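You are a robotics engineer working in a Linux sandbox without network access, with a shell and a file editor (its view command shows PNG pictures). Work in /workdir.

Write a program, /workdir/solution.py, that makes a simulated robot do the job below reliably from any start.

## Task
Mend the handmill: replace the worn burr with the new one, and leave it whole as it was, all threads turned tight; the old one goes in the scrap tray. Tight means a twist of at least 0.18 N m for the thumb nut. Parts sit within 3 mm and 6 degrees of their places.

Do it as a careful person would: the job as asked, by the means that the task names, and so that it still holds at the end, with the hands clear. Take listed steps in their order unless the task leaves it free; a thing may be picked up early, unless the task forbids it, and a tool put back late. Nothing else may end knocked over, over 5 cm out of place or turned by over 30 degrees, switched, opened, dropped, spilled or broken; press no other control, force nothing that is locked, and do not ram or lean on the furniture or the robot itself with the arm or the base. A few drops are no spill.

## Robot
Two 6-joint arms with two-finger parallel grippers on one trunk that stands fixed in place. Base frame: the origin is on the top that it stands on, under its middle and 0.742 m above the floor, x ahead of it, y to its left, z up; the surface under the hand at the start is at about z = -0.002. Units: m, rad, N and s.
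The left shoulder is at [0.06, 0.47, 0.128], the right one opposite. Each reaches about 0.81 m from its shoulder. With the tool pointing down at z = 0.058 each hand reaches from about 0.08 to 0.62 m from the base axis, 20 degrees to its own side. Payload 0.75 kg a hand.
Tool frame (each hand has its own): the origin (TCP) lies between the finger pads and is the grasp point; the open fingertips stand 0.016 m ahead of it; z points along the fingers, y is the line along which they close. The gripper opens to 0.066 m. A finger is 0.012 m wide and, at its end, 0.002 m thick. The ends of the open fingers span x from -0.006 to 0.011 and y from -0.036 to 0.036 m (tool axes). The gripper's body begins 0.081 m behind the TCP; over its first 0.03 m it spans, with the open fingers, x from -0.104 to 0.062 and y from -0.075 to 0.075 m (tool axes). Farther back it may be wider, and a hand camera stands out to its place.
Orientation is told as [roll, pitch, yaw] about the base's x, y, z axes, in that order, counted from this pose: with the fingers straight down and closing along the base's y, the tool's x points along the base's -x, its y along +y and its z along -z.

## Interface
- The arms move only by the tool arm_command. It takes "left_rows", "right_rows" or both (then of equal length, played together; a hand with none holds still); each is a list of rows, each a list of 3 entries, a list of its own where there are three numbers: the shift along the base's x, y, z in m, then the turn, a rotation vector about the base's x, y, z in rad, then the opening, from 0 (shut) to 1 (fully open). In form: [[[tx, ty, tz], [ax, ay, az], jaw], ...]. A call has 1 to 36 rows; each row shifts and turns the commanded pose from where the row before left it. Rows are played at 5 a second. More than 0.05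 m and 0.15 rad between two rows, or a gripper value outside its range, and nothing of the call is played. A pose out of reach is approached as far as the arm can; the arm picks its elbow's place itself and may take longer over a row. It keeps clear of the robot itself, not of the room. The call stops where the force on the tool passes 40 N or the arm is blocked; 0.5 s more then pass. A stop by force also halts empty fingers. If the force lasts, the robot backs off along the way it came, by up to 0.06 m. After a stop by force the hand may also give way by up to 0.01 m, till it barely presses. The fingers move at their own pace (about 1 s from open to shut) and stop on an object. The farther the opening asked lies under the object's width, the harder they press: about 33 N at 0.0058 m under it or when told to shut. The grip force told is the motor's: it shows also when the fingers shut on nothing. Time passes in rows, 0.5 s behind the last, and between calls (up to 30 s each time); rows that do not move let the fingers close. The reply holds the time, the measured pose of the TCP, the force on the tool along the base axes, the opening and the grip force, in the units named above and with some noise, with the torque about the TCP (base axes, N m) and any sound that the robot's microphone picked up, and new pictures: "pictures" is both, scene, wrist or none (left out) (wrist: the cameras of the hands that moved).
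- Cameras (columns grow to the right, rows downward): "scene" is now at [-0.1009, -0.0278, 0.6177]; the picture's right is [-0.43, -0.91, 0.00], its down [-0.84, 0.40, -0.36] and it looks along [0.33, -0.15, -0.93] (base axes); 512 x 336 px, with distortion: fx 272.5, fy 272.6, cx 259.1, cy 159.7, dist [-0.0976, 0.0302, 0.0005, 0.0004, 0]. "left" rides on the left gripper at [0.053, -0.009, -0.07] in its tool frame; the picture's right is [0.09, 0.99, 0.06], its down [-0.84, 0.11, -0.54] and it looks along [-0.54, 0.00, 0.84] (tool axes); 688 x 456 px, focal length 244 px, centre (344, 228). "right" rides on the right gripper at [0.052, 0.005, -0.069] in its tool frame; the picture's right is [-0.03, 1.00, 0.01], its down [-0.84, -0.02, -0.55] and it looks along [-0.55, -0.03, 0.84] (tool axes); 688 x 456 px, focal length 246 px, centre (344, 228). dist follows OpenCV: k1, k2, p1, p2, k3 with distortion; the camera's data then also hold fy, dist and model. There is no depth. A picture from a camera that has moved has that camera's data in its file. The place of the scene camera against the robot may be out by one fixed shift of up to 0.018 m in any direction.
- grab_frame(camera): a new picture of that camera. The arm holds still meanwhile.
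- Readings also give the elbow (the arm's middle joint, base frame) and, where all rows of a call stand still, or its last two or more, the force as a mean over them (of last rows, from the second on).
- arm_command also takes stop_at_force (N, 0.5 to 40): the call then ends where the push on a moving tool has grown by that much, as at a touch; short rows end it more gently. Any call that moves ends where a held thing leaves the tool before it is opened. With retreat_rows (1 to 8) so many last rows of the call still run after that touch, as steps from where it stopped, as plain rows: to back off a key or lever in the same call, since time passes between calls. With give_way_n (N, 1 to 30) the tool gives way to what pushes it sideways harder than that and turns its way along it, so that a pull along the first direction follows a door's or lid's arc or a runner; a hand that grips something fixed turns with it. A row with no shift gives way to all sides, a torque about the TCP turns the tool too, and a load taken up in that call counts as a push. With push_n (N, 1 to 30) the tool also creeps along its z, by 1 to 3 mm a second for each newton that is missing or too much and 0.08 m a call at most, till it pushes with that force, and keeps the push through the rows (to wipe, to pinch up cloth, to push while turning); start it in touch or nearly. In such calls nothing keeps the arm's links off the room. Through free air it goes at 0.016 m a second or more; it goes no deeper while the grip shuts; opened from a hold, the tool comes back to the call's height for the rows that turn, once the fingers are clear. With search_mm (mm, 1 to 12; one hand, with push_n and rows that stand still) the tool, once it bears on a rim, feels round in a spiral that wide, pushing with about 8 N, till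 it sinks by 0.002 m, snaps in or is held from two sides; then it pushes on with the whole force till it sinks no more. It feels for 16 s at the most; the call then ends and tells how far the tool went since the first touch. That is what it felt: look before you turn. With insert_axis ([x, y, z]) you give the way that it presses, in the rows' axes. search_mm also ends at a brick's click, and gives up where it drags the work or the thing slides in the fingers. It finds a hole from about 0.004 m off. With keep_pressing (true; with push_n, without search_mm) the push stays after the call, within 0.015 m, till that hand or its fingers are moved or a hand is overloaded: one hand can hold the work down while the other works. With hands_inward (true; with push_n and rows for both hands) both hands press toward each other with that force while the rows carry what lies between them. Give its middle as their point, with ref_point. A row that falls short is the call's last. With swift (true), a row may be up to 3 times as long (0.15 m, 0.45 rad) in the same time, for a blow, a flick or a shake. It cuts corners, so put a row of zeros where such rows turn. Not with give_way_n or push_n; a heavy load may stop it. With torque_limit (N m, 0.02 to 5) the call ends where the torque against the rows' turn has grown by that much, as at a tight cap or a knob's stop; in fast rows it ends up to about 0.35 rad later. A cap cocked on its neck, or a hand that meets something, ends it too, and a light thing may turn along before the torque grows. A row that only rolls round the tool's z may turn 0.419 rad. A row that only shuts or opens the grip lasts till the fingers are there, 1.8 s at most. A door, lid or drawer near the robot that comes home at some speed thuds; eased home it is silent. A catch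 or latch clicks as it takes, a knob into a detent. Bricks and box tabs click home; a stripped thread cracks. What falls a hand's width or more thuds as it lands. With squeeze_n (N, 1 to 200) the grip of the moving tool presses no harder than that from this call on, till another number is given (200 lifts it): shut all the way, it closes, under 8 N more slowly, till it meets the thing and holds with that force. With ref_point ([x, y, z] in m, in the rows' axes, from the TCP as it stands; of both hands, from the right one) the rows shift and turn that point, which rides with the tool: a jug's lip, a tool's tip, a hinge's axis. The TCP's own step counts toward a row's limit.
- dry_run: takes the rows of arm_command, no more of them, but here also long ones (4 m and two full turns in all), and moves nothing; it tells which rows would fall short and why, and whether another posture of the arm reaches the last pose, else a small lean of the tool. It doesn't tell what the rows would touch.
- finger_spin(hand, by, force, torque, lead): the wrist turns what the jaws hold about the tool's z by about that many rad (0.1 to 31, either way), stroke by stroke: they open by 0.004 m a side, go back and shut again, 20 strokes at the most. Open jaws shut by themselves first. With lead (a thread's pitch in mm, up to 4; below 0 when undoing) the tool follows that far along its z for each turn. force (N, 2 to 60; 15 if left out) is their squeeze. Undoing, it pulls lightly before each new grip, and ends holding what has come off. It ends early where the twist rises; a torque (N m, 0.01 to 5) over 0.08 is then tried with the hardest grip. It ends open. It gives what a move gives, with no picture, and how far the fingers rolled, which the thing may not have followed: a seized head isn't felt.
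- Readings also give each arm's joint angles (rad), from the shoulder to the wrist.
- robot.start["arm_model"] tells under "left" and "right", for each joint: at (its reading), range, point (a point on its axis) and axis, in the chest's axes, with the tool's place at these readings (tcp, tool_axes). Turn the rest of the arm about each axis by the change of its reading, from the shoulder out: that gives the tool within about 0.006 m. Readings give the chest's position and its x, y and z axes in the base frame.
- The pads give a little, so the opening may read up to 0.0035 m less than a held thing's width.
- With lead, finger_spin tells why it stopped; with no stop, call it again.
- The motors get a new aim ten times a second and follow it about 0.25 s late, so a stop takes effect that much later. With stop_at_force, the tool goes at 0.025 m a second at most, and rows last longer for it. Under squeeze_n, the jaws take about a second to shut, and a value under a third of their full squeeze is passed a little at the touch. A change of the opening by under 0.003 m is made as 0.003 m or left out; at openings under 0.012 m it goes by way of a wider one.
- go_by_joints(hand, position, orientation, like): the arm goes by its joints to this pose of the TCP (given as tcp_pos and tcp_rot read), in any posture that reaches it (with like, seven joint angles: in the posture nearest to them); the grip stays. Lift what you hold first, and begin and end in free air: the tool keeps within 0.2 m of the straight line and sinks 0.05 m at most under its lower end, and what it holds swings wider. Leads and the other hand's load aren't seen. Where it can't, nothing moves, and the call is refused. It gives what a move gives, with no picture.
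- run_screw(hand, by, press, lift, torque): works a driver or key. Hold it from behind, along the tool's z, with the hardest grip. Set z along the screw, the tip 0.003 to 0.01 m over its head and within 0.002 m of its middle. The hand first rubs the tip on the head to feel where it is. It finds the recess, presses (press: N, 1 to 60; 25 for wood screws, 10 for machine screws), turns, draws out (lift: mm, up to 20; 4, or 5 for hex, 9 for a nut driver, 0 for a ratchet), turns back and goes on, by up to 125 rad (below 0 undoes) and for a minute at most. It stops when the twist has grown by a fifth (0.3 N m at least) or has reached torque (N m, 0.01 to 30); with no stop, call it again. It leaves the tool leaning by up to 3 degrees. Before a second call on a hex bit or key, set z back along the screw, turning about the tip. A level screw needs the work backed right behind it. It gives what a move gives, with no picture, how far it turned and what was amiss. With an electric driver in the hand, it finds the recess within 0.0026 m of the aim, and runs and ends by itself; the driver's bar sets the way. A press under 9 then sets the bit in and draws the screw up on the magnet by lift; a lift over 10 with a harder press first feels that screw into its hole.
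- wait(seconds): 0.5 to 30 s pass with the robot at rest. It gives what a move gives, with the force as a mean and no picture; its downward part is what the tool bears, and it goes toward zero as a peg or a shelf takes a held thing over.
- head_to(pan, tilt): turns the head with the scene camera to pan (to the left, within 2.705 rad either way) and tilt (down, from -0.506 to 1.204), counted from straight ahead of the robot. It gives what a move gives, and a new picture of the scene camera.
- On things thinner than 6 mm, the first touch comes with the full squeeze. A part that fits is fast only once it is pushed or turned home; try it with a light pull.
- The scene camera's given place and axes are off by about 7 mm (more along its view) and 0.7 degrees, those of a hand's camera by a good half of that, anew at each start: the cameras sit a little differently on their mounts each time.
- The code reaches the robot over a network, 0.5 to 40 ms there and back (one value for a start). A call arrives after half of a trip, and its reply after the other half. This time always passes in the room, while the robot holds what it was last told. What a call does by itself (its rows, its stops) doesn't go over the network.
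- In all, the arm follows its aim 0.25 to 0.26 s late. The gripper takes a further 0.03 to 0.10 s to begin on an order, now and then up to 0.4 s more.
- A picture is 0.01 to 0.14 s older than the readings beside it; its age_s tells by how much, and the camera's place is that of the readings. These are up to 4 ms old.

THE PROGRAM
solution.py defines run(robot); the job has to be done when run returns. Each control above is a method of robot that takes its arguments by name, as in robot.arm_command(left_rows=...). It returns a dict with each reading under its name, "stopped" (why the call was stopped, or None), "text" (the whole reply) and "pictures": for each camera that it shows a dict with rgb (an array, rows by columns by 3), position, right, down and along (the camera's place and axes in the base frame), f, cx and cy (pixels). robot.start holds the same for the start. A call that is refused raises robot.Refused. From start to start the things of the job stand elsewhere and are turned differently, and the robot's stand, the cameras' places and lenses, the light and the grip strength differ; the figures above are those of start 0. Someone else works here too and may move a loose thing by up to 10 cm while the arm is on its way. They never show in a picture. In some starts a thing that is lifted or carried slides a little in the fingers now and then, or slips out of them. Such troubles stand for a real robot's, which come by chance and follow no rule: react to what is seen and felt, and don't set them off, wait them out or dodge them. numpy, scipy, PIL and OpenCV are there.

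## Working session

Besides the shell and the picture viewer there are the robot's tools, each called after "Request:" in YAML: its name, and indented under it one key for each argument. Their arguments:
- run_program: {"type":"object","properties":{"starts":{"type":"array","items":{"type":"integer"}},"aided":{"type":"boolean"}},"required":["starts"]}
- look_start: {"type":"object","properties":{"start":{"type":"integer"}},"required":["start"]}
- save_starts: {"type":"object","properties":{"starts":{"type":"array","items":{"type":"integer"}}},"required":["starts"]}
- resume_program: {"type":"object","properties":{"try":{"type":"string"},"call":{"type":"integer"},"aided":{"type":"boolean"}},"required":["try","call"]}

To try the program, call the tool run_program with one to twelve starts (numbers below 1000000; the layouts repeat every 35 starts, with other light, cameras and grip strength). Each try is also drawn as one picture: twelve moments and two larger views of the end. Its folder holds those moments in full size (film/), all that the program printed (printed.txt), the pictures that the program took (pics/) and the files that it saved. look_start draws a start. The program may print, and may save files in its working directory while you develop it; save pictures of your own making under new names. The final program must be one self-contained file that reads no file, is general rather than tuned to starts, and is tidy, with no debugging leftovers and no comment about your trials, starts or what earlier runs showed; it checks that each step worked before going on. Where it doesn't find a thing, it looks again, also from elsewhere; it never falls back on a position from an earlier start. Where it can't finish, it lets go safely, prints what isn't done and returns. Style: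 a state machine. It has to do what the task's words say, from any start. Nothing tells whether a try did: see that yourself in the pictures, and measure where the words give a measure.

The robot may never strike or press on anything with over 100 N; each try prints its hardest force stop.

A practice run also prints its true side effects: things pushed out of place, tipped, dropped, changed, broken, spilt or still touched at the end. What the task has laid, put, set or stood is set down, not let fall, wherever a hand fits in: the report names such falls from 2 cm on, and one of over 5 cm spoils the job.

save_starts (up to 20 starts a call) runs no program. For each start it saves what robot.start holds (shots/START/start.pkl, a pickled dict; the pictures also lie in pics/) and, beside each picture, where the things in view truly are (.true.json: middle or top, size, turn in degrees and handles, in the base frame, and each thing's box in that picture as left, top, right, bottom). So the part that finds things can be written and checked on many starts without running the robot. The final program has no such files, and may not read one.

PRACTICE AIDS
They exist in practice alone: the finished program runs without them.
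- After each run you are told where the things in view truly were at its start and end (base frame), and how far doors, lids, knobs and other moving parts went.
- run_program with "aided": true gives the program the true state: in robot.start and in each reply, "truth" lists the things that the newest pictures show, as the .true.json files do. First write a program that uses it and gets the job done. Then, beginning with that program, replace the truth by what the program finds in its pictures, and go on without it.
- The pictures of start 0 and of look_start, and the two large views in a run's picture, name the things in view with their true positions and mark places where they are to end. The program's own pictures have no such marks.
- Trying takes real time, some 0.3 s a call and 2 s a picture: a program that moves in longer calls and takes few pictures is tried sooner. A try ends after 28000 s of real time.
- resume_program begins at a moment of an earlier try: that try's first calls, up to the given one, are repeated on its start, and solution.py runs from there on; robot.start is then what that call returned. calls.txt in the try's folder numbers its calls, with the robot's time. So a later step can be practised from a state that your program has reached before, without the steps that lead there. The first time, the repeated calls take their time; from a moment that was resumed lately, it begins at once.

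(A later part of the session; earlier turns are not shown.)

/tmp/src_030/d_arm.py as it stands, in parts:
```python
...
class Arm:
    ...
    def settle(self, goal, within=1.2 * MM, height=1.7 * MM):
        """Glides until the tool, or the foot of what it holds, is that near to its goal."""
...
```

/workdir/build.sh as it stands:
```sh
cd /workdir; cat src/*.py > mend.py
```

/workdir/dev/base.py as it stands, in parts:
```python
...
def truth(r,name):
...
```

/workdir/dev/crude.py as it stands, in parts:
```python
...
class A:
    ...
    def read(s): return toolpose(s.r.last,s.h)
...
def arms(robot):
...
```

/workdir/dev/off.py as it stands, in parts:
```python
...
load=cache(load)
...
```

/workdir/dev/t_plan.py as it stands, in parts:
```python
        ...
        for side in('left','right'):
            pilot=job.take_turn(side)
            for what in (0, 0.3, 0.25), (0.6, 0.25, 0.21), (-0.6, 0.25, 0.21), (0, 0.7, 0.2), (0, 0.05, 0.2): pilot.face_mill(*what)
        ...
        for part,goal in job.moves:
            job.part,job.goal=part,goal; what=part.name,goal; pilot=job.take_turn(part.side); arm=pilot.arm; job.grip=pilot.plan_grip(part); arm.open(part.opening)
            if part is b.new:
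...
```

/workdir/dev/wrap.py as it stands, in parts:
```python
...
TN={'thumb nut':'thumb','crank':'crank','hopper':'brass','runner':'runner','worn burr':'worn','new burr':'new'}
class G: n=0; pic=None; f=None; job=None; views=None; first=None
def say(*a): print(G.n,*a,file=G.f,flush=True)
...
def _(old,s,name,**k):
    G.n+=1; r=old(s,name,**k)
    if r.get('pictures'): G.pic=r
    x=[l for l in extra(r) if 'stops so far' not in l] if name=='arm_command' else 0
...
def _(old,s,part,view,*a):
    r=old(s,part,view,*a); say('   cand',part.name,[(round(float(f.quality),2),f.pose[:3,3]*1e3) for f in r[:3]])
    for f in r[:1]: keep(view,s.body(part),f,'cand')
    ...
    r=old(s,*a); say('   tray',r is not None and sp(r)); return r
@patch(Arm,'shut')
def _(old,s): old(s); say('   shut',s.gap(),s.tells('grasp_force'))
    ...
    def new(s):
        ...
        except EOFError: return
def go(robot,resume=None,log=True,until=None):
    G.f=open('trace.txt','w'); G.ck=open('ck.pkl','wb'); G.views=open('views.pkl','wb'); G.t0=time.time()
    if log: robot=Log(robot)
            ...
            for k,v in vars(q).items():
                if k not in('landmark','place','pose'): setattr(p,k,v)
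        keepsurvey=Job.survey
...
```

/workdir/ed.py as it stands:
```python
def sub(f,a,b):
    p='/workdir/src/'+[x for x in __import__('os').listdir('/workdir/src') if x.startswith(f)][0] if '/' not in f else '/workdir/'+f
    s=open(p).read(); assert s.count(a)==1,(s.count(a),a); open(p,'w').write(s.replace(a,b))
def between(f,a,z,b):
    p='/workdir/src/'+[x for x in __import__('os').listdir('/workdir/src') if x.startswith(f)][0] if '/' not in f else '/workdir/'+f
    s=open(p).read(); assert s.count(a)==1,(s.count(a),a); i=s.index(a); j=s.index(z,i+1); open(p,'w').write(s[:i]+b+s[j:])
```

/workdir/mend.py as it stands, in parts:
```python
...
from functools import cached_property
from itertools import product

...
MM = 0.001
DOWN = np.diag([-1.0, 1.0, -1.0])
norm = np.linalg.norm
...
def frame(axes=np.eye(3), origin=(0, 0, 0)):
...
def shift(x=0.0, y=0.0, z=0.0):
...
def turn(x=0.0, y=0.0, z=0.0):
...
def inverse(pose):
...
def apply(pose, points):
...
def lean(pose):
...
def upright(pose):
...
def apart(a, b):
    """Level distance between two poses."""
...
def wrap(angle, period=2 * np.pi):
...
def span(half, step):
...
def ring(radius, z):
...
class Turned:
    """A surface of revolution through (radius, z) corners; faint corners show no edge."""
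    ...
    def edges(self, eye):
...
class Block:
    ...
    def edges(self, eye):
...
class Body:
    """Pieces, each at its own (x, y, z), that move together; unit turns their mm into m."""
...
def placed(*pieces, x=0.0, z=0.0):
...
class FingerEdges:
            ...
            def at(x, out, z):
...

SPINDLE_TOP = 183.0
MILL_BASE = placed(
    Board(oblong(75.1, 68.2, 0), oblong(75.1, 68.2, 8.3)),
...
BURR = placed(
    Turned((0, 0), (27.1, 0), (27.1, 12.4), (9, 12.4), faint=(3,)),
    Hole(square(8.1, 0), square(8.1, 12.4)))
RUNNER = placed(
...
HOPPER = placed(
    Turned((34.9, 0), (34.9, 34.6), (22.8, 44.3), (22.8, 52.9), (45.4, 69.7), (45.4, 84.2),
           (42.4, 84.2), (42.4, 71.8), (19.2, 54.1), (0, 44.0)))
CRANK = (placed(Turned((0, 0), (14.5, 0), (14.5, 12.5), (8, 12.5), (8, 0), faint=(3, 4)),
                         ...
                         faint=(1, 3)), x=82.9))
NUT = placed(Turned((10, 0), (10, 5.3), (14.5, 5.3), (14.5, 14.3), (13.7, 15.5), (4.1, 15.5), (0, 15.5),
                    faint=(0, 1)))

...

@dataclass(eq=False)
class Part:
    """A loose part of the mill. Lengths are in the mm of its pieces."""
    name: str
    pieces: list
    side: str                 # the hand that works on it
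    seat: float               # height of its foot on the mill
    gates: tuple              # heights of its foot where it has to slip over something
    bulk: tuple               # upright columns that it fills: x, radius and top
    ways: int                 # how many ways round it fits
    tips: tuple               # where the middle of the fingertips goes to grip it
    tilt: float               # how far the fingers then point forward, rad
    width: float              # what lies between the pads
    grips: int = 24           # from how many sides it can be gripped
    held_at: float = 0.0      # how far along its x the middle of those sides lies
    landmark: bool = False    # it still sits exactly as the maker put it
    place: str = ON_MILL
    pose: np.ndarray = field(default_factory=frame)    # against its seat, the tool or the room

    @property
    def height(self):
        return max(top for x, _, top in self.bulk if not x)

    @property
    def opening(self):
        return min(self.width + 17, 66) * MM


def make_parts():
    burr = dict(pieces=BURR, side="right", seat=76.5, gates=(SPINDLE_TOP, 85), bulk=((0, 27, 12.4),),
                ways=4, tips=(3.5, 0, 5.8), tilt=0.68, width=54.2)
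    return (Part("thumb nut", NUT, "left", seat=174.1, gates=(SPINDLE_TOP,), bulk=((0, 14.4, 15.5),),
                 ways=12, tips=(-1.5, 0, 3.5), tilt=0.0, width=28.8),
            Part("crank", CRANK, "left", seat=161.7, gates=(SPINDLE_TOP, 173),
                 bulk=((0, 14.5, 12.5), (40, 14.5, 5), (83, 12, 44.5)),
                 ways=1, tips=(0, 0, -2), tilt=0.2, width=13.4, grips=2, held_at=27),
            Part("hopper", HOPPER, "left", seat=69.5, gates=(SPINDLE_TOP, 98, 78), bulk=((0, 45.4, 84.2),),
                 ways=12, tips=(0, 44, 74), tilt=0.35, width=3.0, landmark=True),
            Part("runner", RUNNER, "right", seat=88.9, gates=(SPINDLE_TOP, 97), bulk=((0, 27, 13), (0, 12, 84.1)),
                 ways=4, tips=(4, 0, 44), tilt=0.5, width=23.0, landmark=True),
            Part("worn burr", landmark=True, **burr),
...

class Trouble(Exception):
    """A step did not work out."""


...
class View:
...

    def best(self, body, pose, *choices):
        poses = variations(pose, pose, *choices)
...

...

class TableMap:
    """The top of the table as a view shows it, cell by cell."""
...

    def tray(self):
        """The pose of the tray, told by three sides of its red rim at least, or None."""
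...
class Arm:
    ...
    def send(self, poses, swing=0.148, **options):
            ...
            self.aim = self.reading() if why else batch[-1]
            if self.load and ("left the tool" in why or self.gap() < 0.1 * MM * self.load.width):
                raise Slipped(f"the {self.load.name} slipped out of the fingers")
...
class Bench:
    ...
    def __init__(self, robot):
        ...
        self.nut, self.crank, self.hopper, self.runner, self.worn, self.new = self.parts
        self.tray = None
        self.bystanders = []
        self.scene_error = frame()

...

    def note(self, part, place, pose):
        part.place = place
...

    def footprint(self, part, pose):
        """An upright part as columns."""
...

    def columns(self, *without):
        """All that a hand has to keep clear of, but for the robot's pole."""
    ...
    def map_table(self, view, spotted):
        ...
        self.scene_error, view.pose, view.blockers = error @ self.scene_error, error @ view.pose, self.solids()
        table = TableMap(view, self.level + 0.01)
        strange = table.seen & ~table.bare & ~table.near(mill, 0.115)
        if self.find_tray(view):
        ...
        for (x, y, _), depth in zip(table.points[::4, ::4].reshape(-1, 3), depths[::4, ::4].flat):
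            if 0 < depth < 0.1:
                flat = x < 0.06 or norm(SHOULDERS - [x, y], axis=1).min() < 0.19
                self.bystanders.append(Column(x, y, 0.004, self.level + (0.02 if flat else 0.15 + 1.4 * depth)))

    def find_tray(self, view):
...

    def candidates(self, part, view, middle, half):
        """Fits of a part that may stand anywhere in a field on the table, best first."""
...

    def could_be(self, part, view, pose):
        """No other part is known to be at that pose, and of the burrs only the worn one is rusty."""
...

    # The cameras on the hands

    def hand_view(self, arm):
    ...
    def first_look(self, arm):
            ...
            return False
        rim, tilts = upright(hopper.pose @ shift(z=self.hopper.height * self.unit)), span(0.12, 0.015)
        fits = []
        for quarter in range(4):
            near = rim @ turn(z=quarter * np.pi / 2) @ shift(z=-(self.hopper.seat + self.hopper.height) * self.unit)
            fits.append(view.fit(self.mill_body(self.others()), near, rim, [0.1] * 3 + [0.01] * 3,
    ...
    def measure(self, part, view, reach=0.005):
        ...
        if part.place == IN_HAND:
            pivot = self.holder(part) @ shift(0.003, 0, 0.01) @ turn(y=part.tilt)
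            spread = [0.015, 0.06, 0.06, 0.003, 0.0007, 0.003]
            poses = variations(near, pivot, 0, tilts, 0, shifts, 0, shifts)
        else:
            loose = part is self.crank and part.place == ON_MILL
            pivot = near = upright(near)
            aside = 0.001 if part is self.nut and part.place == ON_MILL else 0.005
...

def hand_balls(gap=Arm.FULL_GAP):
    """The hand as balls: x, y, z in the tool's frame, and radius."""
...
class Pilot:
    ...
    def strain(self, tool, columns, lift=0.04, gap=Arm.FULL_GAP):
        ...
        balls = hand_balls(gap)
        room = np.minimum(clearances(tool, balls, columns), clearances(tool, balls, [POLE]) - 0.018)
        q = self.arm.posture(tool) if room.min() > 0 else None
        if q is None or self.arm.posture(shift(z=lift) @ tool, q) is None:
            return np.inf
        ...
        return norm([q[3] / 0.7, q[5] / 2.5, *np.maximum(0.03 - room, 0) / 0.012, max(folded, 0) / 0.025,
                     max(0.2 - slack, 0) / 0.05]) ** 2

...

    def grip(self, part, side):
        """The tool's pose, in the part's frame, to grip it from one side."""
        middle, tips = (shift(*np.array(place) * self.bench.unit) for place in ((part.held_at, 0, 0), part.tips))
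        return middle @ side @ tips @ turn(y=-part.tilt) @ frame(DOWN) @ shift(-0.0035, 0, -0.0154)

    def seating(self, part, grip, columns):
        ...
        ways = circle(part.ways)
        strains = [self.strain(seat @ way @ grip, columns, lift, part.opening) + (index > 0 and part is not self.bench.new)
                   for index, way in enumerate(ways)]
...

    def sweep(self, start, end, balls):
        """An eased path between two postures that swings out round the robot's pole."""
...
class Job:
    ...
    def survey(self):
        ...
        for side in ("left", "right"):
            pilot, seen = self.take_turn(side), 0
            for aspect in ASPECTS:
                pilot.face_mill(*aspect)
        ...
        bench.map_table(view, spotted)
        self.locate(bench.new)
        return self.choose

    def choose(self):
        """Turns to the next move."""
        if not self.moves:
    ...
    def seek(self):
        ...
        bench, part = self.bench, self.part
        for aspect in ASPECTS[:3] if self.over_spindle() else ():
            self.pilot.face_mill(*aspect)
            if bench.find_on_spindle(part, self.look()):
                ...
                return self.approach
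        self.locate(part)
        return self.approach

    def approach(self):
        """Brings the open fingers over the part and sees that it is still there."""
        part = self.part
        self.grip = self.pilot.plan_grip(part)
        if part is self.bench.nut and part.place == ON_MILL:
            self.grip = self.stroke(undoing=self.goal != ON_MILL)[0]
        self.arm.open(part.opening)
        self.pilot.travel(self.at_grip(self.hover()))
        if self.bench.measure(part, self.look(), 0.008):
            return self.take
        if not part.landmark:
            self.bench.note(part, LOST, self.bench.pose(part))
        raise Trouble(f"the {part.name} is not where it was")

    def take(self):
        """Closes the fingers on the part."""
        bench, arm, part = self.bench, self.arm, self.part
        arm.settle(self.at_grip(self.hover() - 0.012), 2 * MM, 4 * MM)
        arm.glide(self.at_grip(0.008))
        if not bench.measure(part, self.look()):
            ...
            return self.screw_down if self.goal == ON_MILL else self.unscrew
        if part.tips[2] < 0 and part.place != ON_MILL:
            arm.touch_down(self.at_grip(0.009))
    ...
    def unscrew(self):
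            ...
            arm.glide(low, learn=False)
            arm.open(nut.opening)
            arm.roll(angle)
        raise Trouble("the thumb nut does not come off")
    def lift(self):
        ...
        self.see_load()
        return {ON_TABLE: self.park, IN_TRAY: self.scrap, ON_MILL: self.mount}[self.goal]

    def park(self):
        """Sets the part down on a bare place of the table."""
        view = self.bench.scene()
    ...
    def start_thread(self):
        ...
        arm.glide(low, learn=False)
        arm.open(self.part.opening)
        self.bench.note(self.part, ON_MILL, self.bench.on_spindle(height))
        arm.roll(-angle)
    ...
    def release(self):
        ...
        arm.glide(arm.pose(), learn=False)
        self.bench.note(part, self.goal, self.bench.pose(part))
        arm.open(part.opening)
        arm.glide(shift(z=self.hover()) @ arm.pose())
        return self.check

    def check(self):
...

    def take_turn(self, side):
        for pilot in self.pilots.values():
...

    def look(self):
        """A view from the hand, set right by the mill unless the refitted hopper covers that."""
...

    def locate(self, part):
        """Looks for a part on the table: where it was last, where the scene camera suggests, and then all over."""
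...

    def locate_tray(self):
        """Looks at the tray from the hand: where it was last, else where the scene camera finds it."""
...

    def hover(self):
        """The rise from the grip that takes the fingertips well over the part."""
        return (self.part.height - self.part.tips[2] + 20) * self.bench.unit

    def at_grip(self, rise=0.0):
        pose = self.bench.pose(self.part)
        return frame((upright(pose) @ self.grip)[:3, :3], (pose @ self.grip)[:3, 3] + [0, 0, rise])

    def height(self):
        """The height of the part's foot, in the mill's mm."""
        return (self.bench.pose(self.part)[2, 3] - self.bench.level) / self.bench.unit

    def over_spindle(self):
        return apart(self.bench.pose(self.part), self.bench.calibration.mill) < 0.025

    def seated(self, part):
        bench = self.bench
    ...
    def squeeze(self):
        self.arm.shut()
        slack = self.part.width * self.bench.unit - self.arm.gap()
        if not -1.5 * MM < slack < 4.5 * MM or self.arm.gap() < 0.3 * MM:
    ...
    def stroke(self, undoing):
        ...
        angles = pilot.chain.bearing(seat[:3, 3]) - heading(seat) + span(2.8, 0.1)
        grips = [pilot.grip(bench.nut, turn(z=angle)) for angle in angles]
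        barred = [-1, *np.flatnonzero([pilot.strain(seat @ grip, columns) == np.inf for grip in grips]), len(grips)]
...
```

View /workdir/pics/a.png

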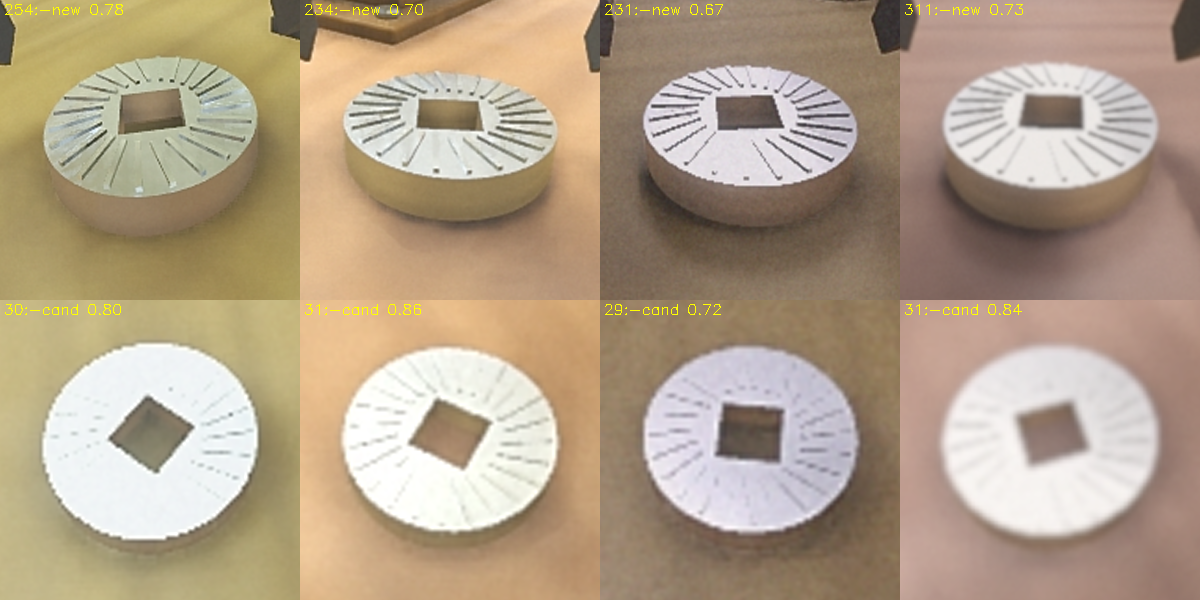

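```bash
cd /workdir && cat > /tmp/e5.py <<'EOF'
import sys; sys.path.insert(0,'/workdir')
from ed import *
# ---- parts
between('b','@dataclass(eq=False)','class Trouble','''@dataclass
class Hold:
    """A way to grip a part, from several sides round an upright line through it. Lengths are in mm."""
    width: float              # what lies between the pads
    tips: tuple               # where the middle of the fingertips goes, from the foot of the line
    tilts: list               # how far the fingers may point forward from the line, rad
    sides: int = 24
    x: float = 0.0            # where the line is

    @property
    def opening(self):
        return min(self.width + 17, 66) * MM


@dataclass(eq=False)
class Part:
    """A loose part of the mill. Lengths are in the mm of its pieces."""
    name: str
    side: str                 # the hand that works on it
    pieces: list
    bulk: tuple               # upright columns that it fills: x, radius and top
    ways: int                 # how many ways round it fits
    seat: float               # height of its foot on the mill
    gates: tuple              # heights of its foot where it has to slip over something
    rests: tuple              # the turns about its x at which it can come to rest, rad
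    holds: tuple              # how it is gripped when upright, and when tipped over
    landmark: bool = False    # it still sits exactly as the maker put it
    tipped: float = 0.0       # the one of its rests in which it was seen last
    place: str = ON_MILL
    pose: np.ndarray = field(default_factory=frame)    # against its seat, the tool or the room

    @property
    def hold(self):
        return self.holds[bool(self.tipped)]


def make_parts():
    burr = dict(pieces=BURR, bulk=((0, 27, 12.4),), ways=4, seat=76.5, gates=(SPINDLE_TOP, 85), rests=(0, np.pi / 2),
                holds=(Hold(54.2, (3.5, 0, 5.8), [0.68]), Hold(54.2, (5, 0, 6.2), [0.7, 0.9, 1.25, 1.6, 2.42])))
    return (Part("thumb nut", "left", NUT, bulk=((0, 14.4, 15.5),), ways=12,
                 seat=174.1, gates=(SPINDLE_TOP,), rests=(0, np.pi / 2, np.pi),
                 holds=(Hold(28.8, (-1.5, 0, 3.5), [0.0]), Hold(28.8, (4, 0, 9.5), span(2.4, 0.12), sides=12))),
            Part("crank", "left", CRANK, bulk=((0, 14.5, 12.5), (40, 14.5, 5), (83, 12, 44.5)), ways=1,
                 seat=161.7, gates=(SPINDLE_TOP, 173), rests=(0, 1.35, -1.35),
                 holds=(Hold(13.4, (0, 0, -2), [0.2], sides=2, x=27),
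                        Hold(23.4, (6, 0, 25), span(1.5, 0.15), sides=4, x=82.9))),
            Part("hopper", "left", HOPPER, bulk=((0, 45.4, HOPPER_TOP),), ways=12,
                 seat=69.5, gates=(SPINDLE_TOP, 98, 78), rests=(0, 1.42), landmark=True,
                 holds=(Hold(3.0, (0, 44, 74), [0.35]), Hold(4.0, (3, 44, 74), span(0.9, 0.15)))),
            Part("runner", "right", RUNNER, bulk=((0, 27, 13), (0, 12, 84.1)), ways=4,
                 seat=88.9, gates=(SPINDLE_TOP, 97), rests=(0, 1.82), landmark=True,
                 holds=(Hold(23.0, (4, 0, 44), [0.5]), Hold(23.0, (7, 0, 40), span(1.8, 0.15)))),
            Part("worn burr", "right", landmark=True, **burr),
            Part("new burr", "right", place=LOST, **burr))


''')
sub('b','SPINDLE_TOP = 183.0\n','SPINDLE_TOP, HOPPER_TOP = 183.0, 84.2\n')
sub('b','''(45.4, 69.7), (45.4, 84.2),
           (42.4, 84.2),''','''(45.4, 69.7), (45.4, HOPPER_TOP),
           (42.4, HOPPER_TOP),''')
sub('b','''NUT = placed(Turned((10, 0), (10, 5.3), (14.5, 5.3), (14.5, 14.3), (13.7, 15.5), (4.1, 15.5), (0, 15.5),
                    faint=(0, 1)))''','''NUT = placed(Turned((0, 0), (4.1, 0), (10, 0), (10, 5.3), (14.5, 5.3), (14.5, 14.3), (13.7, 15.5), (4.1, 15.5),
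                    (0, 15.5)))''')
# ---- view
between('c','    def best(self, body, pose','class TableMap','''    def best(self, body, pose, *choices, rest=np.eye(4)):
        poses = variations(pose @ rest, pose, *choices)
        scores = self.scores(body, pose @ rest, poses)
        return Fit(poses[scores.argmax()] @ inverse(rest), scores.max(), None)

    def search(self, body, middle, half, ways, rest=np.eye(4), cell=0.06):
        """Fits, best first, of a body that rests in a given way anywhere in a level field round a middle."""
        if lean(rest):
            core, yaws, slack = body, np.arange(36) * np.pi / 18, 0.1
        else:
            round_pieces = [(piece, at) for piece, at in body.pieces if isinstance(piece, Turned) and not at[0]]
            core, yaws, slack = Body(round_pieces, body.unit), [0], 0.015
        step = max(1.2 * norm(middle - self.pose[:3, 3]) / self.picture["f"], (2 if lean(rest) else 1.3) * MM)
        around, near = span(cell / 2 + step, step), span(step, step)
        places = [self.best(core, shift(*middle + [x, y, 0]) @ turn(z=yaw), 0, 0, 0, around, around, 0, rest=rest)
                  for x, y, yaw in product(span(half[0], cell), span(half[1], cell), yaws)]
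        fits = []
        for place in ranked(places)[:8]:
            pose = ranked(self.best(body, place.pose @ turn(z=yaw), 0, 0, span(0.4, 0.05), near, near, near, rest=rest)
                          for yaw in np.arange(0, 6.28 / ways / len(yaws), np.pi / 4))[0].pose
            fits.append(self.refine(body, pose @ rest, pose @ rest, pose, [slack, slack, 0.1, 0.01, 0.01, 3 * step]))
        return ranked(fits)


''')
sub('c','''    def tray(self):''','''    def changes(self, before):
        """Middles of the patches that look other than in an earlier map, the plainest first."""
        was = (before.tint - before.own_tint) * (self.depth(before.seen) > 0.008)[..., None]
        now = self.tint - self.own_tint
        changed = (np.minimum(norm(now - was, axis=2), 2 * norm(now, axis=2)) > 0.12) & (self.depth(self.seen) > 0.008)
        while True:
            share = np.multiply(*self.mean(changed, self.ring(0, 0.02)))
            if share.max() < 0.1:
                return
            patch = self.near(shift(*self.points.reshape(-1, 3)[share.argmax()]), 0.07)
            yield self.points[patch & changed].mean(0)[:2]
            changed &= ~patch

    def tray(self):''')
# ---- arm
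sub('d','self.load.width','self.load.hold.width')
# ---- bench
sub('e','''        self.tray = None
        self.bystanders = []
        self.scene_error''','''        self.table = self.tray = None
        self.bystanders = []
        self.scene_error''')
between('e','    def footprint(self','    def columns(self','''    def resting(self, part, axes):
        """The pose in which a part, turned like that, lies on a floor with its middle over the origin."""
        points = apply(axes, self.body(part).edges(np.zeros(3))[0])
        low, high = points.min(0), points.max(0)
        return shift(*-(low + high)[:2] / 2, -low[2]) @ axes if lean(axes) > 0.01 else frame()

    def footprint(self, part, pose):
        """A part as upright columns."""
        slope = np.sin(lean(pose))
        return [Column(*middle[:2], radius, middle[2] + slope * radius)
                for x, radius, top in np.array(part.bulk) * self.unit
                for middle in apply(pose, [(x, 0, top), (x, 0, top / 2), (x, 0, 0)][:3 if lean(pose) > 0.2 else 1])]

''')
sub('e','''        table = TableMap(view, self.level + 0.01)
''','''        self.table = table = TableMap(view, self.level + 0.01)
''')
sub('e','''            if 0 < depth < 0.1:
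                flat = x < 0.06 or norm(SHOULDERS - [x, y], axis=1).min() < 0.19
                self.bystanders.append(Column(x, y, 0.004, self.level + (0.02 if flat else 0.15 + 1.4 * depth)))
''','''            if depth:
                flat = x < 0.06 or norm(SHOULDERS - [x, y], axis=1).min() < 0.19
                top = 0.012 if flat else min(0.15 + 1.4 * depth, 0.29)
                self.bystanders.append(Column(x, y, 0.004, self.level + top))
''')
between('e','    def candidates(self','    def could_be','''    def candidates(self, part, view, middle, half, rests=(0,)):
        """Fits of a part that may lie anywhere in a field on the table, best first."""
        view.blockers = self.solids(part)
        middle = np.array([*middle, self.level])
        return ranked(fit for rest in rests
                      for fit in view.search(self.body(part), middle, half, part.ways, self.resting(part, turn(x=rest)))
                      if fit.quality > 0.35 and self.could_be(part, view, fit.pose))

''')
sub('e','''    # The cameras on the hands
''','''    def shows_teeth(self, burr, view):
        """Whether ridges run outward on the face of a burr that is up."""
        pose = self.pose(burr)
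        rows = np.vstack([ring(radius, 12.4 * (lean(pose) < 1)) for radius in (16, 18, 20, 22)]) * self.unit
        pixels, ahead = (view.project(apply(pose, rows[:, :3] + step * rows[:, 3:])) for step in (0, 1))
        self.dbg = np.mean(view.match(pixels, (ahead - pixels) / norm(ahead - pixels, axis=1)[:, None], 3)[1] > 0.4)
        return self.dbg > 0.15

    # The cameras on the hands
''')
sub('e','shift(z=self.hopper.height * self.unit)','shift(z=HOPPER_TOP * self.unit)')
sub('e','(self.hopper.seat + self.hopper.height)','(self.hopper.seat + HOPPER_TOP)')
sub('e','''turn(y=part.tilt)
            spread = [0.015, 0.06''','''turn(y=np.arctan2(part.pose[0, 2], part.pose[2, 2]))
            spread = [0.015, 0.06''')
sub('e','''        else:
            loose = part is self.crank''','''        elif part.tipped:
            pivot, spread = shift(*self.middle(part)), [0.05] * 3 + [0.005, 0.005, 0.003]
            poses = variations(near, pivot, 0, 0, span(0.04, 0.04), shifts, shifts, shifts)
        else:
            loose = part is self.crank''')
sub('e','''    def note(self, part''','''    def middle(self, part):
        x, _, top = part.bulk[-1]
        return apply(self.pose(part), np.array([x, 0, top]) * self.unit / 2)

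    def note(self, part''')
# ---- pilot
sub('e','''        room = np.minimum(clearances(tool, balls, columns), clearances(tool, balls, [POLE]) - 0.018)
        q = self.arm.posture(tool) if room.min() > 0 else None
''','''        tips = balls[:, 2] > 0
        room = np.min([clearances(tool, balls, columns), clearances(tool, balls, [POLE]) - 0.018,
                       apply(tool, balls[:, :3])[:, 2] - balls[:, 3] - self.bench.level + (balls[:, 2] > -0.05)], axis=0)
        q = self.arm.posture(tool) if np.all(room > -0.006 * tips) else None
''')
sub('e','''                     max(0.2 - slack, 0) / 0.05]) ** 2''','''                     max(0.2 - slack, 0) / 0.05, min(room.min(), 0) / MM]) ** 2''')
between('e','    def grip(self, part, side):','    def sweep(self','''    def grip(self, hold, side, tilt=None):
        """The tool's pose, in a part's frame, to grip it from one side."""
        line, tips = (shift(*np.array(place) * self.bench.unit) for place in ((hold.x, 0, 0), hold.tips))
        tilt = hold.tilts[0] if tilt is None else tilt
        return line @ side @ tips @ turn(y=-tilt) @ frame(DOWN) @ shift(-0.0035, 0, -0.0154)

    def seating(self, part, grip, columns):
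        """The strain of putting the part on the mill with a grip, and the best way round for it."""
        seat, lift = self.bench.on_spindle(part.seat), (SPINDLE_TOP + 25 - part.seat) * self.bench.unit
        ways = circle(part.ways)
        strains = [self.strain(seat @ way @ grip, columns, lift, part.hold.opening)
                   + (index > 0 and part is not self.bench.new) for index, way in enumerate(ways)]
        return min(strains), ways[np.argmin(strains)]

    def righting(self, part, grip):
        """How a grip lets a tipped part be laid down: on its next rest toward upright, or so nearly
        that it settles there. Failing that as it lay, but handy for a better grip, which is told too."""
        side = turn(z=np.arctan2(-grip[0, 1], grip[1, 1]))
        forward, _, up = (inverse(side) @ grip)[:3, 2]
        tilt, way, goal = np.arctan2(forward, -up), np.sign(forward), np.pi / 2 * (abs(part.tipped) > 2)
        for short in 0, 0.1, 0.2, 0.3:
            rest = self.bench.resting(part, turn(y=way * (goal + short)) @ inverse(side))
            body = hand_balls()[hand_balls()[:, 2] < -0.05]
            if abs(tilt) < goal + short + 0.95 and np.all(apply(rest @ grip, body[:, :3])[:, 2] > body[:, 3] + 0.006):
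                return Righting(30 * short, rest, [grip])
        return Righting(40, self.bench.resting(part, turn(y=way * abs(part.tipped)) @ inverse(side)),
                        [grip, self.grip(part.hold, side, way * (abs(part.tipped) - 0.7))])

    def plan_grip(self, part):
        """A grip that suits the part both where it is and where it has to go."""
        columns, pose = self.bench.columns(part), self.bench.pose(part)
        pose = pose if part.tipped else upright(pose)
        lift = (SPINDLE_TOP + 25 - part.seat) * self.bench.unit if part.place == ON_MILL else 0.04
        best, least = None, np.inf
        for side, tilt in product(circle(part.hold.sides), part.hold.tilts):
            grip = self.grip(part.hold, side, tilt)
            askew = abs((pose @ grip)[2, 1]) * part.hold.opening / 0.005
            strain = askew ** 2 + self.strain(pose @ grip, columns, lift, part.hold.opening)
            if strain < least:
                strain += self.righting(part, grip).strain if part.tipped else 2 * self.seating(part, grip, columns)[0]
            if strain < least:
                best, least = grip, strain
        if best is None:
            raise Trouble(f"there is no way to grip the {part.name}")
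        return best

    def plan_parking(self, part, table):
        """A pose on the bare table for the part in the hand that leaves room for the larger ones to come."""
        bench, grip = self.bench, inverse(part.pose)
        points, depths = table.points[::2, ::2], table.depth(table.bare)[::2, ::2]
        depths = np.minimum(depths, points[..., 0] + 0.025)
        for later in bench.hopper, bench.runner, bench.crank:
            if later.place == ON_MILL and later.side == part.side and bench.worn.place == ON_MILL:
                pose = self.best_place(later, frame(), [self.grip(later.hold, frame())], points, depths)
                for x, y, radius, _ in bench.footprint(later, pose):
                    depths = np.minimum(depths, norm(points[..., :2] - [x, y], axis=2) - radius)
        _, rest, grips = self.righting(part, grip) if part.tipped else (0, frame(), [grip])
        return self.best_place(part, rest, grips, points, depths)

    def best_place(self, part, rest, grips, points, depths):
        """The pose for a part that best suits some grips, on a grid of points each so far from all else."""
        def misfit(margin):
            return np.where(margin < 0.01, np.inf, np.maximum((0.032 - margin) / 0.008, (margin - 0.032) / 0.04) ** 2)

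        bench, shoulder = self.bench, self.chain.points[0, :2]
        columns, mill, places = bench.columns(), bench.calibration.mill, points[..., :2]
        costs = ((norm(places - (mill[:2, 3] + shoulder) / 2, axis=2) / 0.2) ** 2
                 + (np.maximum(norm(places - shoulder, axis=2) - 0.42, 0) / 0.025) ** 2
                 + (np.maximum(0.12 - places[..., 0], 0) / 0.06) ** 2)
        costs[abs(places[..., 1]) > 0.37] = np.inf
        if part.side == bench.new.side:
            for pose in mill, bench.pose(bench.new), frame(), mill if bench.tray is None else bench.tray:
                costs += (np.maximum(0.19 - norm(places - pose[:2, 3], axis=2), 0) / 0.025) ** 2
        hopes = costs + misfit(np.minimum(depths - bench.footprint(part, frame())[0].radius, 0.032))
        best, least = None, 80
        for index in zip(*np.unravel_index(np.argsort(hopes, axis=None), hopes.shape)):
            for way in circle(18) if hopes[index] < least - 0.5 else ():
                pose = shift(*points[index]) @ way @ rest
                margin = min(depths[abs(places[:, 0, 0] - x).argmin(), abs(places[0, :, 1] - y).argmin()] - radius
                             for x, y, radius, _ in bench.footprint(part, pose))
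                cost = costs[index] + misfit(margin)
                for grip in grips:
                    cost += self.strain(pose @ grip, columns, 0.1, part.hold.opening) if cost < least else 0
                if cost < least:
                    best, least = pose, cost
        if best is None:
            raise Trouble(f"there is no room to set the {part.name} down")
        return best

''')
sub('e','''def hand_balls(gap''','''Righting = namedtuple("Righting", "strain rest grips")


def hand_balls(gap''')
# ---- job
sub('f','''        self.locate(bench.new)
        return self.choose
''','''        self.locate(bench.new)
        self.take_turn()
        bench.map_table(bench.scene(), bench.calibration.mill)
        return self.choose
''')
sub('f','''            pilot, seen = self.take_turn(side), 0
''','''            self.take_turn()
            pilot, seen = self.pilots[side], 0
''')
between('f','    def take_turn(self, side):','    def look(self):','''    def take_turn(self, side=None):
        """Draws back the hands that are not on that side."""
        for pilot in self.pilots.values():
            if pilot.arm.side != side:
                pilot.rest()

    def back_off(self):
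        self.arm.open(self.part.hold.opening)
        with suppress(Trouble):
            self.arm.glide(self.arm.pose() @ shift(z=-0.03), learn=False)

''')
sub('f','''        for aspect in ASPECTS[:3] if self.over_spindle() else ():
''','''        for aspect in ASPECTS[:3] if self.over_spindle(0.2) and self.height() > 60 else ():
''')
sub('f','''    def over_spindle(self):
        return apart(self.bench.pose(self.part), self.bench.calibration.mill) < 0.025''','''    def over_spindle(self, within=0.025):
        return apart(self.bench.pose(self.part), self.bench.calibration.mill) < within''')
between('f','    def approach(self):','    def take(self):','''    def approach(self):
        """Brings the open fingers over the part and sees that it is still there."""
        bench, part = self.bench, self.part
        self.grip = self.pilot.plan_grip(part)
        if part is bench.nut and part.place == ON_MILL:
            self.grip = self.stroke(undoing=self.goal != ON_MILL)[0]
        self.arm.open(part.hold.opening)
        self.pilot.travel(self.at_grip(self.hover()))
        view = self.look()
        if not bench.measure(part, view, 0.008):
            if not part.landmark:
                bench.note(part, LOST, bench.pose(part))
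            raise Trouble(f"the {part.name} is not where it was")
        if part is bench.new and not part.tipped and not bench.shows_teeth(part, view):
            part.pose, part.tipped = part.pose @ bench.resting(part, turn(x=np.pi)), np.pi
            return self.approach
        return self.take

''')
sub('f','part.tips[2] < 0','part.hold.tips[2] < 0')
sub('f','''            arm.open(nut.opening)
            arm.roll(angle)''','''            arm.open(nut.hold.opening)
            arm.roll(angle)''')
sub('f','''            arm.open(nut.opening)
            arm.roll(-turned)''','''            arm.open(nut.hold.opening)
            arm.roll(-turned)''')
sub('f','arm.open(self.part.opening)\n        self.bench.note','arm.open(self.part.hold.opening)\n        self.bench.note')
sub('f','''        return {ON_TABLE: self.park, IN_TRAY: self.scrap, ON_MILL: self.mount}[self.goal]
''','''        if self.part.tipped or self.goal == ON_TABLE:
            return self.park
        return self.scrap if self.goal == IN_TRAY else self.mount
''')
sub('f','''"""Sets the part down on a bare place of the table."""''','''"""Sets the part down on a bare place of the table, more upright if it had tipped over."""''')
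sub('f','''        self.bench.note(part, self.goal, self.bench.pose(part))
        arm.open(part.opening)
        arm.glide(shift(z=self.hover()) @ arm.pose())
        return self.check
''','''        self.bench.note(part, ON_TABLE if part.tipped else self.goal, self.bench.pose(part))
        arm.open(part.hold.opening)
        arm.glide(shift(z=self.hover()) @ arm.pose())
        return self.seek if part.tipped else self.check
''')
between('f','    def locate(self, part):','    def locate_tray(self):','''    def guesses(self):
        """Places to look for the part: where it was, what has changed or resembles it, and round the mill."""
        bench, part = self.bench, self.part
        if self.goal and self.height() < 60:
            yield bench.middle(part)[:2]
        if self.goal:
            self.take_turn()
            view = bench.scene()
            view.blockers = bench.solids(part)
            yield from islice(TableMap(view, bench.level + 0.01).changes(bench.table), 3)
        for head in HEAD_POSES if self.goal is None else ():
            for fit in bench.candidates(part, bench.scene(head), (0.2, 0), (0.24, 0.42))[:2]:
                yield fit.pose[:2, 3]
        for way in circle(6):
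            yield apply(bench.calibration.mill @ way, [0, 0.11, 0])[:2]

    def locate(self):
        """Looks for the part on the table. Where its hand cannot reach, the other takes over."""
        bench, part = self.bench, self.part
        for guess in self.guesses():
            side = min(self.pilots, key=lambda side: norm(self.pilots[side].chain.points[0, :2] - guess)
                       - 0.1 * (side == part.side))
            self.take_turn(side)
            try:
                self.pilots[side].face_table(*guess)
            except Trouble:
                continue
            view = bench.hand_view(bench.arms[side])
            fits = bench.candidates(part, view, guess, (0.12, 0.12))
            fits = ranked(fits + bench.candidates(part, view, guess, (0, 0), part.rests[1:]))
            if fits and fits[0].quality > SURE:
                part.side, part.tipped = side, min(part.rests, key=lambda rest: abs(rest - lean(fits[0].pose)))
                return bench.note(part, ON_TABLE, fits[0].pose)
        raise Trouble(f"the {part.name} is not to be seen")

''')
sub('f','self.locate(bench.new)','self.locate()')
sub('f','self.locate(part)','self.locate()')
between('f','    def hover(self):','    def height(self):','''    def hover(self):
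        """The rise from the grip that takes the fingertips well over the part."""
        pose = self.bench.pose(self.part)
        tips = apply(pose @ self.grip, FINGERTIPS)
        return 0.02 + max(top - tips[2] for x, y, radius, top in self.bench.footprint(self.part, pose)
                          if norm(tips[:2] - [x, y]) < radius + 0.025)

    def at_grip(self, rise=0.0):
        """The tool's pose so far over its grip: straight over it, or drawn back if the part has tipped."""
        pose = self.bench.pose(self.part)
        tool = pose @ self.grip
        if self.part.tipped:
            return tool @ shift(z=rise / tool[2, 2])
        return frame((upright(pose) @ self.grip)[:3, :3], tool[:3, 3] + [0, 0, rise])

''')
sub('f','self.part.width *','self.part.hold.width *')
sub('f','pilot.grip(bench.nut, turn','pilot.grip(bench.nut.hold, turn')
sub('e','shift(-0.0035, 0, -0.0154)','shift(*-FINGERTIPS)')
sub('e','''Righting = namedtuple''','''FINGERTIPS = np.array([0.0035, 0, 0.0154])
Righting = namedtuple''')
sub('a','from itertools import product','from itertools import islice, product')
# ---- dev
sub('dev/wrap.py','''    G.n+=1; r=old(s,name,**k)
''','''    G.n+=1; drop=None
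    if name=='arm_command' and G.job and G.drops and G.job.goal:
        arm=G.job.arm; key=arm.side+'_rows'; tag=(G.job.part.name,G.job.goal==ON_MILL)
        if not arm.load: G.way=0
        elif tag in G.drops and key in k:
            for row in k[key]:
                G.way+=norm(row[0])
                if G.way>G.drops[tag]: row[2]=min(1.,(arm.gap()+.008)/.066); drop=key
            if drop: say('   DROP',tag,G.drops.pop(tag)); print('(test drop)',tag)
    r=old(s,name,**k)
    if drop: G.n+=1; r=old(s,name,**{drop:[[[0,0,0],[0,0,0],0.]]*2})
''')
sub('dev/wrap.py','class G: n=0;','class G: drops=None; way=0; n=0;')
sub('dev/wrap.py','''def go(robot,resume=None,log=True,until=None):
''','''def go(robot,resume=None,log=True,drops=None,most=6):
    G.drops=drops
''')
sub('dev/wrap.py',"not in('landmark','place','pose')","not in('landmark','place','pose','side','tipped')")
sub('dev/off.py',"not in('landmark','place','pose')","not in('landmark','place','pose','side','tipped')")
sub('dev/wrap.py',"f.pose[:3,3]*1e3) for f in r[:3]])","f.pose[:3,3]*1e3,round(np.degrees(lean(f.pose)))) for f in r[:2]],(t:=truth(G.pic,TN[part.name])) and (t['centre'],t['tilt']))")
sub('dev/wrap.py',"@patch(Arm,'shut')","""@patch(Bench,'shows_teeth')
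def _(old,s,*a): r=old(s,*a); say('   teeth',r,getattr(s,'dbg',0)); return r
@patch(Pilot,'face_table')
def _(old,s,x,y): say('   face',s.arm.side,round(x,3),round(y,3)); old(s,x,y)
@patch(Arm,'shut')""")
EOF
python3 /tmp/e5.py; sed -i 's/part.opening/part.hold.opening/g; s/pilot=job.take_turn(side)/job.take_turn(); pilot=job.pilots[side]/; s/pilot=job.take_turn(part.side)/job.take_turn(part.side); pilot=job.pilot/' dev/t_plan.py; sh build.sh; grep -n -E "\.(opening|width|tips|tilt)\b" mend.py | grep -v "hold\.\|self\.width"; export OMP_NUM_THREADS=1;  python3 dev/t_plan.py '[19,20]'
```

```text
19 stroke 3.8 thu [0.18 0.31] cra [0.03 0.22] hop [0.12 0.25] run [ 0.22 -0.36] wor [  6   7 -11][-4 12 27] new [-4 15 26][  7  14 -17] run  hop  cra  thu  rows 1699 t16
20 stroke 5.6 thu [0.2  0.23] cra [0.06 0.22] hop [0.12 0.29] run [ 0.22 -0.08] wor [  6   6 -10][  3  13 -27] new [-3 12 28][  7  13 -16] run  hop  cra  thu  rows 1869 t19
```

```bash
cd /workdir && python3 - <<'EOF'
s=open('dev/t_plan.py').read(); head=s[:s.index("    try:\n")]
open('dev/t_right.py','w').write(head+'''    rng=np.random.default_rng(s); job.goal=ON_TABLE
    for part in b.parts[:5]:
      home=part.side
      for rest in list(part.rests[1:])+[np.pi]*(part is b.worn):
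        while True:
            P=shift(*b.calibration.mill[:3,3])@turn(z=rng.uniform(0,6.3))@shift(x=rng.uniform(.1,.25))@turn(z=rng.uniform(0,6.3))@b.resting(part,turn(x=rest))
            c=b.columns(part)
            if P[0,3]>0 and all((np.hypot(c[:,0]-f.x,c[:,1]-f.y)-c[:,2]).min()>f.radius for f in b.footprint(part,P)): break
        part.tipped=abs(rest); b.note(part,ON_TABLE,P); job.part=part; o.append(f'| {part.name[:3]}{rest:.1f} {P[:2,3]}')
        part.side=min(job.pilots,key=lambda h:norm(job.pilots[h].chain.points[0,:2]-P[:2,3])-.1*(h==home)); job.take_turn(part.side); pilot=job.pilot; arm=pilot.arm
        try:
            for k in range(5):
                job.grip=pilot.plan_grip(part); arm.open(part.hold.opening); pilot.travel(job.at_grip(job.hover())); arm.settle(job.at_grip()); l0=np.pi-lean(arm.pose()); job.hold(); arm.glide(shift(z=.04)@arm.pose())
                v.blockers=b.solids(); P=pilot.plan_parking(part,TableMap(v,z)); pilot.travel(shift(z=.03)@P@inverse(part.pose)); arm.settle(P@inverse(part.pose))
                o.append(f'{l0:.1f}/{np.pi-lean(arm.pose()):.1f}>{lean(P):.1f}'); b.note(part,ON_TABLE,P); arm.open(part.hold.opening); arm.glide(shift(z=job.hover())@arm.pose())
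                part.tipped=min(part.rests,key=lambda r:abs(r-lean(P)))
                if not part.tipped: break
                ax=np.cross(P[:3,2],[0,0,1]); b.note(part,ON_TABLE,shift(*b.middle(part)[:2],z)@b.resting(part,turn(*ax/norm(ax)*(lean(P)-part.tipped))@frame(P[:3,:3])))
        except Trouble as e: o.append(f'FAIL {e}'); arm.load=None
        part.tipped=0; b.note(part,LOST,P)
    print(s,*o,f't{time.time()-t:.0f}',flush=True)
''')
EOF
export OMP_NUM_THREADS=1 OPENBLAS_NUM_THREADS=1; (python3 dev/t_right.py 'range(0,16,2)' > /tmp/p0.txt 2>&1 &  python3 dev/t_right.py 'range(1,16,2)' > /tmp/p1.txt 2>&1; wait); sort -n /tmp/p0.txt /tmp/p1.txt | sed 's/there is //g'
```

```text
Still running in the background as job /tmp/bash_jobs.1000/fae25befef26 (pid 6594).
```

```bash
sleep 100; sort -n /tmp/p0.txt /tmp/p1.txt | sed 's/there is //g'
```

```text
                                                                                                        ~~~~~~~~~~~~~^^^^^^^^^^^
    part.side=min(job.pilots,key=lambda h:norm(job.pilots[h].chain.points[0,:2]-P[:2,3])-.1*(h==home)); job.take_turn(part.side); pilot=job.pilot; arm=pilot.arm
    pilot.rest()
    raise Trouble(f"the {arm.side} arm finds no clear way")
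    self.travel(goal)
    ~~~~~~~~~~^^
    ~~~~~~~~~~~^^^^^^
  File "/workdir/dev/t_right.py", line 30, in <module>
  File "/workdir/mend.py", line 1354, in travel
  File "/workdir/mend.py", line 1367, in rest
  File "/workdir/mend.py", line 1702, in take_turn
Traceback (most recent call last):
mend.Trouble: the left arm finds no clear way
1 | thu1.6 [ 0.28 -0.05] 0.7/0.8>0.1 | thu3.1 [ 0.23 -0.14] 0.7/0.8>1.6 0.7/0.9>0.0 | cra1.4 [0.4  0.04] 0.4/0.9>0.0 | cra-1.4 [0.05 0.23] 0.5/0.9>0.0 | hop1.4 [0.07 0.17] 0.5/0.9>0.0 | run1.8 [ 0.35 -0.08] FAIL the right arm cannot reach there | wor1.6 [0.12 0.12] 0.7/0.8>0.1 | wor3.1 [0.32 0.05] 0.7/0.9>1.6 0.7/0.8>0.1 t72
3 | thu1.6 [0.07 0.  ] FAIL no way to grip the thumb nut | thu3.1 [0.05 0.07] FAIL no way to grip the thumb nut | cra1.4 [0.35 0.03] FAIL the left arm finds no clear way | cra-1.4 [ 0.36 -0.08] 0.4/0.9>0.0 | hop1.4 [0.1 0.3] 0.5/0.9>0.0 | run1.8 [ 0.06 -0.12] 0.9/0.9>0.0 | wor1.6 [ 0.26 -0.08] FAIL the right arm cannot reach there | wor3.1 [ 0.27 -0.05] 0.7/0.9>1.6 0.7/0.8>0.1 t40
5 | thu1.6 [ 0.27 -0.16] 0.7/0.8>0.1 | thu3.1 [0.18 0.15] 0.7/0.8>1.6 0.7/0.8>0.1 | cra1.4 [ 0.3  -0.13] FAIL the right arm cannot reach there | cra-1.4 [0.2  0.25] 0.5/0.9>0.0 | hop1.4 [ 0.41 -0.06] FAIL no way to grip the hopper | run1.8 [0.2  0.23] 0.0/0.1>1.8 0.8/0.9>0.2 | wor1.6 [ 0.29 -0.08] 0.7/0.8>0.1 | wor3.1 [0.01 0.19] 0.7/0.9>1.6 0.9/0.7>0.0 t86
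7 | thu1.6 [ 0.03 -0.13] 0.1/0.1>1.6 0.7/0.9>0.0 | thu3.1 [0.22 0.18] 0.7/0.9>1.6 0.9/0.8>0.0 | cra1.4 [0.43 0.09] FAIL the left arm finds no clear way | cra-1.4 [0.17 0.24] 0.3/0.9>0.1 | hop1.4 [ 0.06 -0.11] 0.5/0.9>0.0 | run1.8 [0.37 0.04] FAIL no way to grip the runner | wor1.6 [ 0.37 -0.06] 0.0/0.0>1.6 0.7/0.8>0.1 | wor3.1 [0.27 0.23] 0.7/0.9>1.6 0.7/0.8>0.1 t94
9 | thu1.6 [ 0.29 -0.05] 0.5/0.8>0.3 | thu3.1 [ 0.23 -0.14] 0.7/0.9>1.6 0.7/0.9>0.0 | cra1.4 [ 0.32 -0.08] 0.4/0.9>0.0 | cra-1.4 [0.07 0.15] 0.1/0.1>1.4 0.5/0.9>0.0 | hop1.4 [0.14 0.23] 0.6/0.9>0.0 | run1.8 [ 0.39 -0.13] 0.9/0.9>0.0 | wor1.6 [0.06 0.2 ] 0.9/0.7>0.0 | wor3.1 [ 0.22 -0.06] 0.7/0.9>1.6 0.7/0.8>0.1 t144
11 | thu1.6 [0.32 0.17] 0.7/0.9>0.0 | thu3.1 [0.31 0.06] 0.7/0.8>1.6 0.6/0.9>0.1 | cra1.4 [ 0.04 -0.08] 0.7/0.6>0.0 | cra-1.4 [ 0.09 -0.05] FAIL the left arm finds no clear way | hop1.4 [0.28 0.2 ] 0.5/0.9>0.0 | run1.8 [0.1  0.16] 0.9/0.9>0.0 | wor1.6 [ 0.27 -0.17] 0.7/0.8>0.1 | wor3.1 [0.05 0.07] FAIL no way to grip the worn burr t105
13 | thu1.6 [ 0.31 -0.11] 0.5/0.8>0.3 | thu3.1 [0.14 0.17] 0.7/0.8>1.6 0.5/0.5>1.6 0.7/0.7>0.1 | cra1.4 [0.29 0.09] 0.5/0.9>0.0 | cra-1.4 [0.03 0.18] 0.2/0.9>0.3 | hop1.4 [ 0.2  -0.06] 0.5/0.9>0.0 | run1.8 [ 0.16 -0.2 ] FAIL the right arm finds no clear way | wor1.6 [0.18 0.25] 0.0/0.0>1.6 0.9/0.7>0.0 | wor3.1 [ 0.14 -0.09] 0.7/0.9>1.6 0.9/0.7>0.0 t86
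15 | thu1.6 [ 0.09 -0.13] 0.5/0.8>0.3 | thu3.1 [0.34 0.13] 0.7/0.8>1.6 0.5/0.5>1.6 0.7/0.8>0.0 | cra1.4 [0.38 0.09] FAIL the left arm finds no clear way | cra-1.4 [ 0.27 -0.07] FAIL the right arm finds no clear way | hop1.4 [0.34 0.02] FAIL the left arm cannot reach there | run1.8 [0.12 0.25] 0.7/0.9>0.3 | wor1.6 [0.16 0.22] 0.7/0.8>0.1 | wor3.1 [0.15 0.2 ] 0.7/0.9>1.6 0.7/0.8>0.1 t41
```

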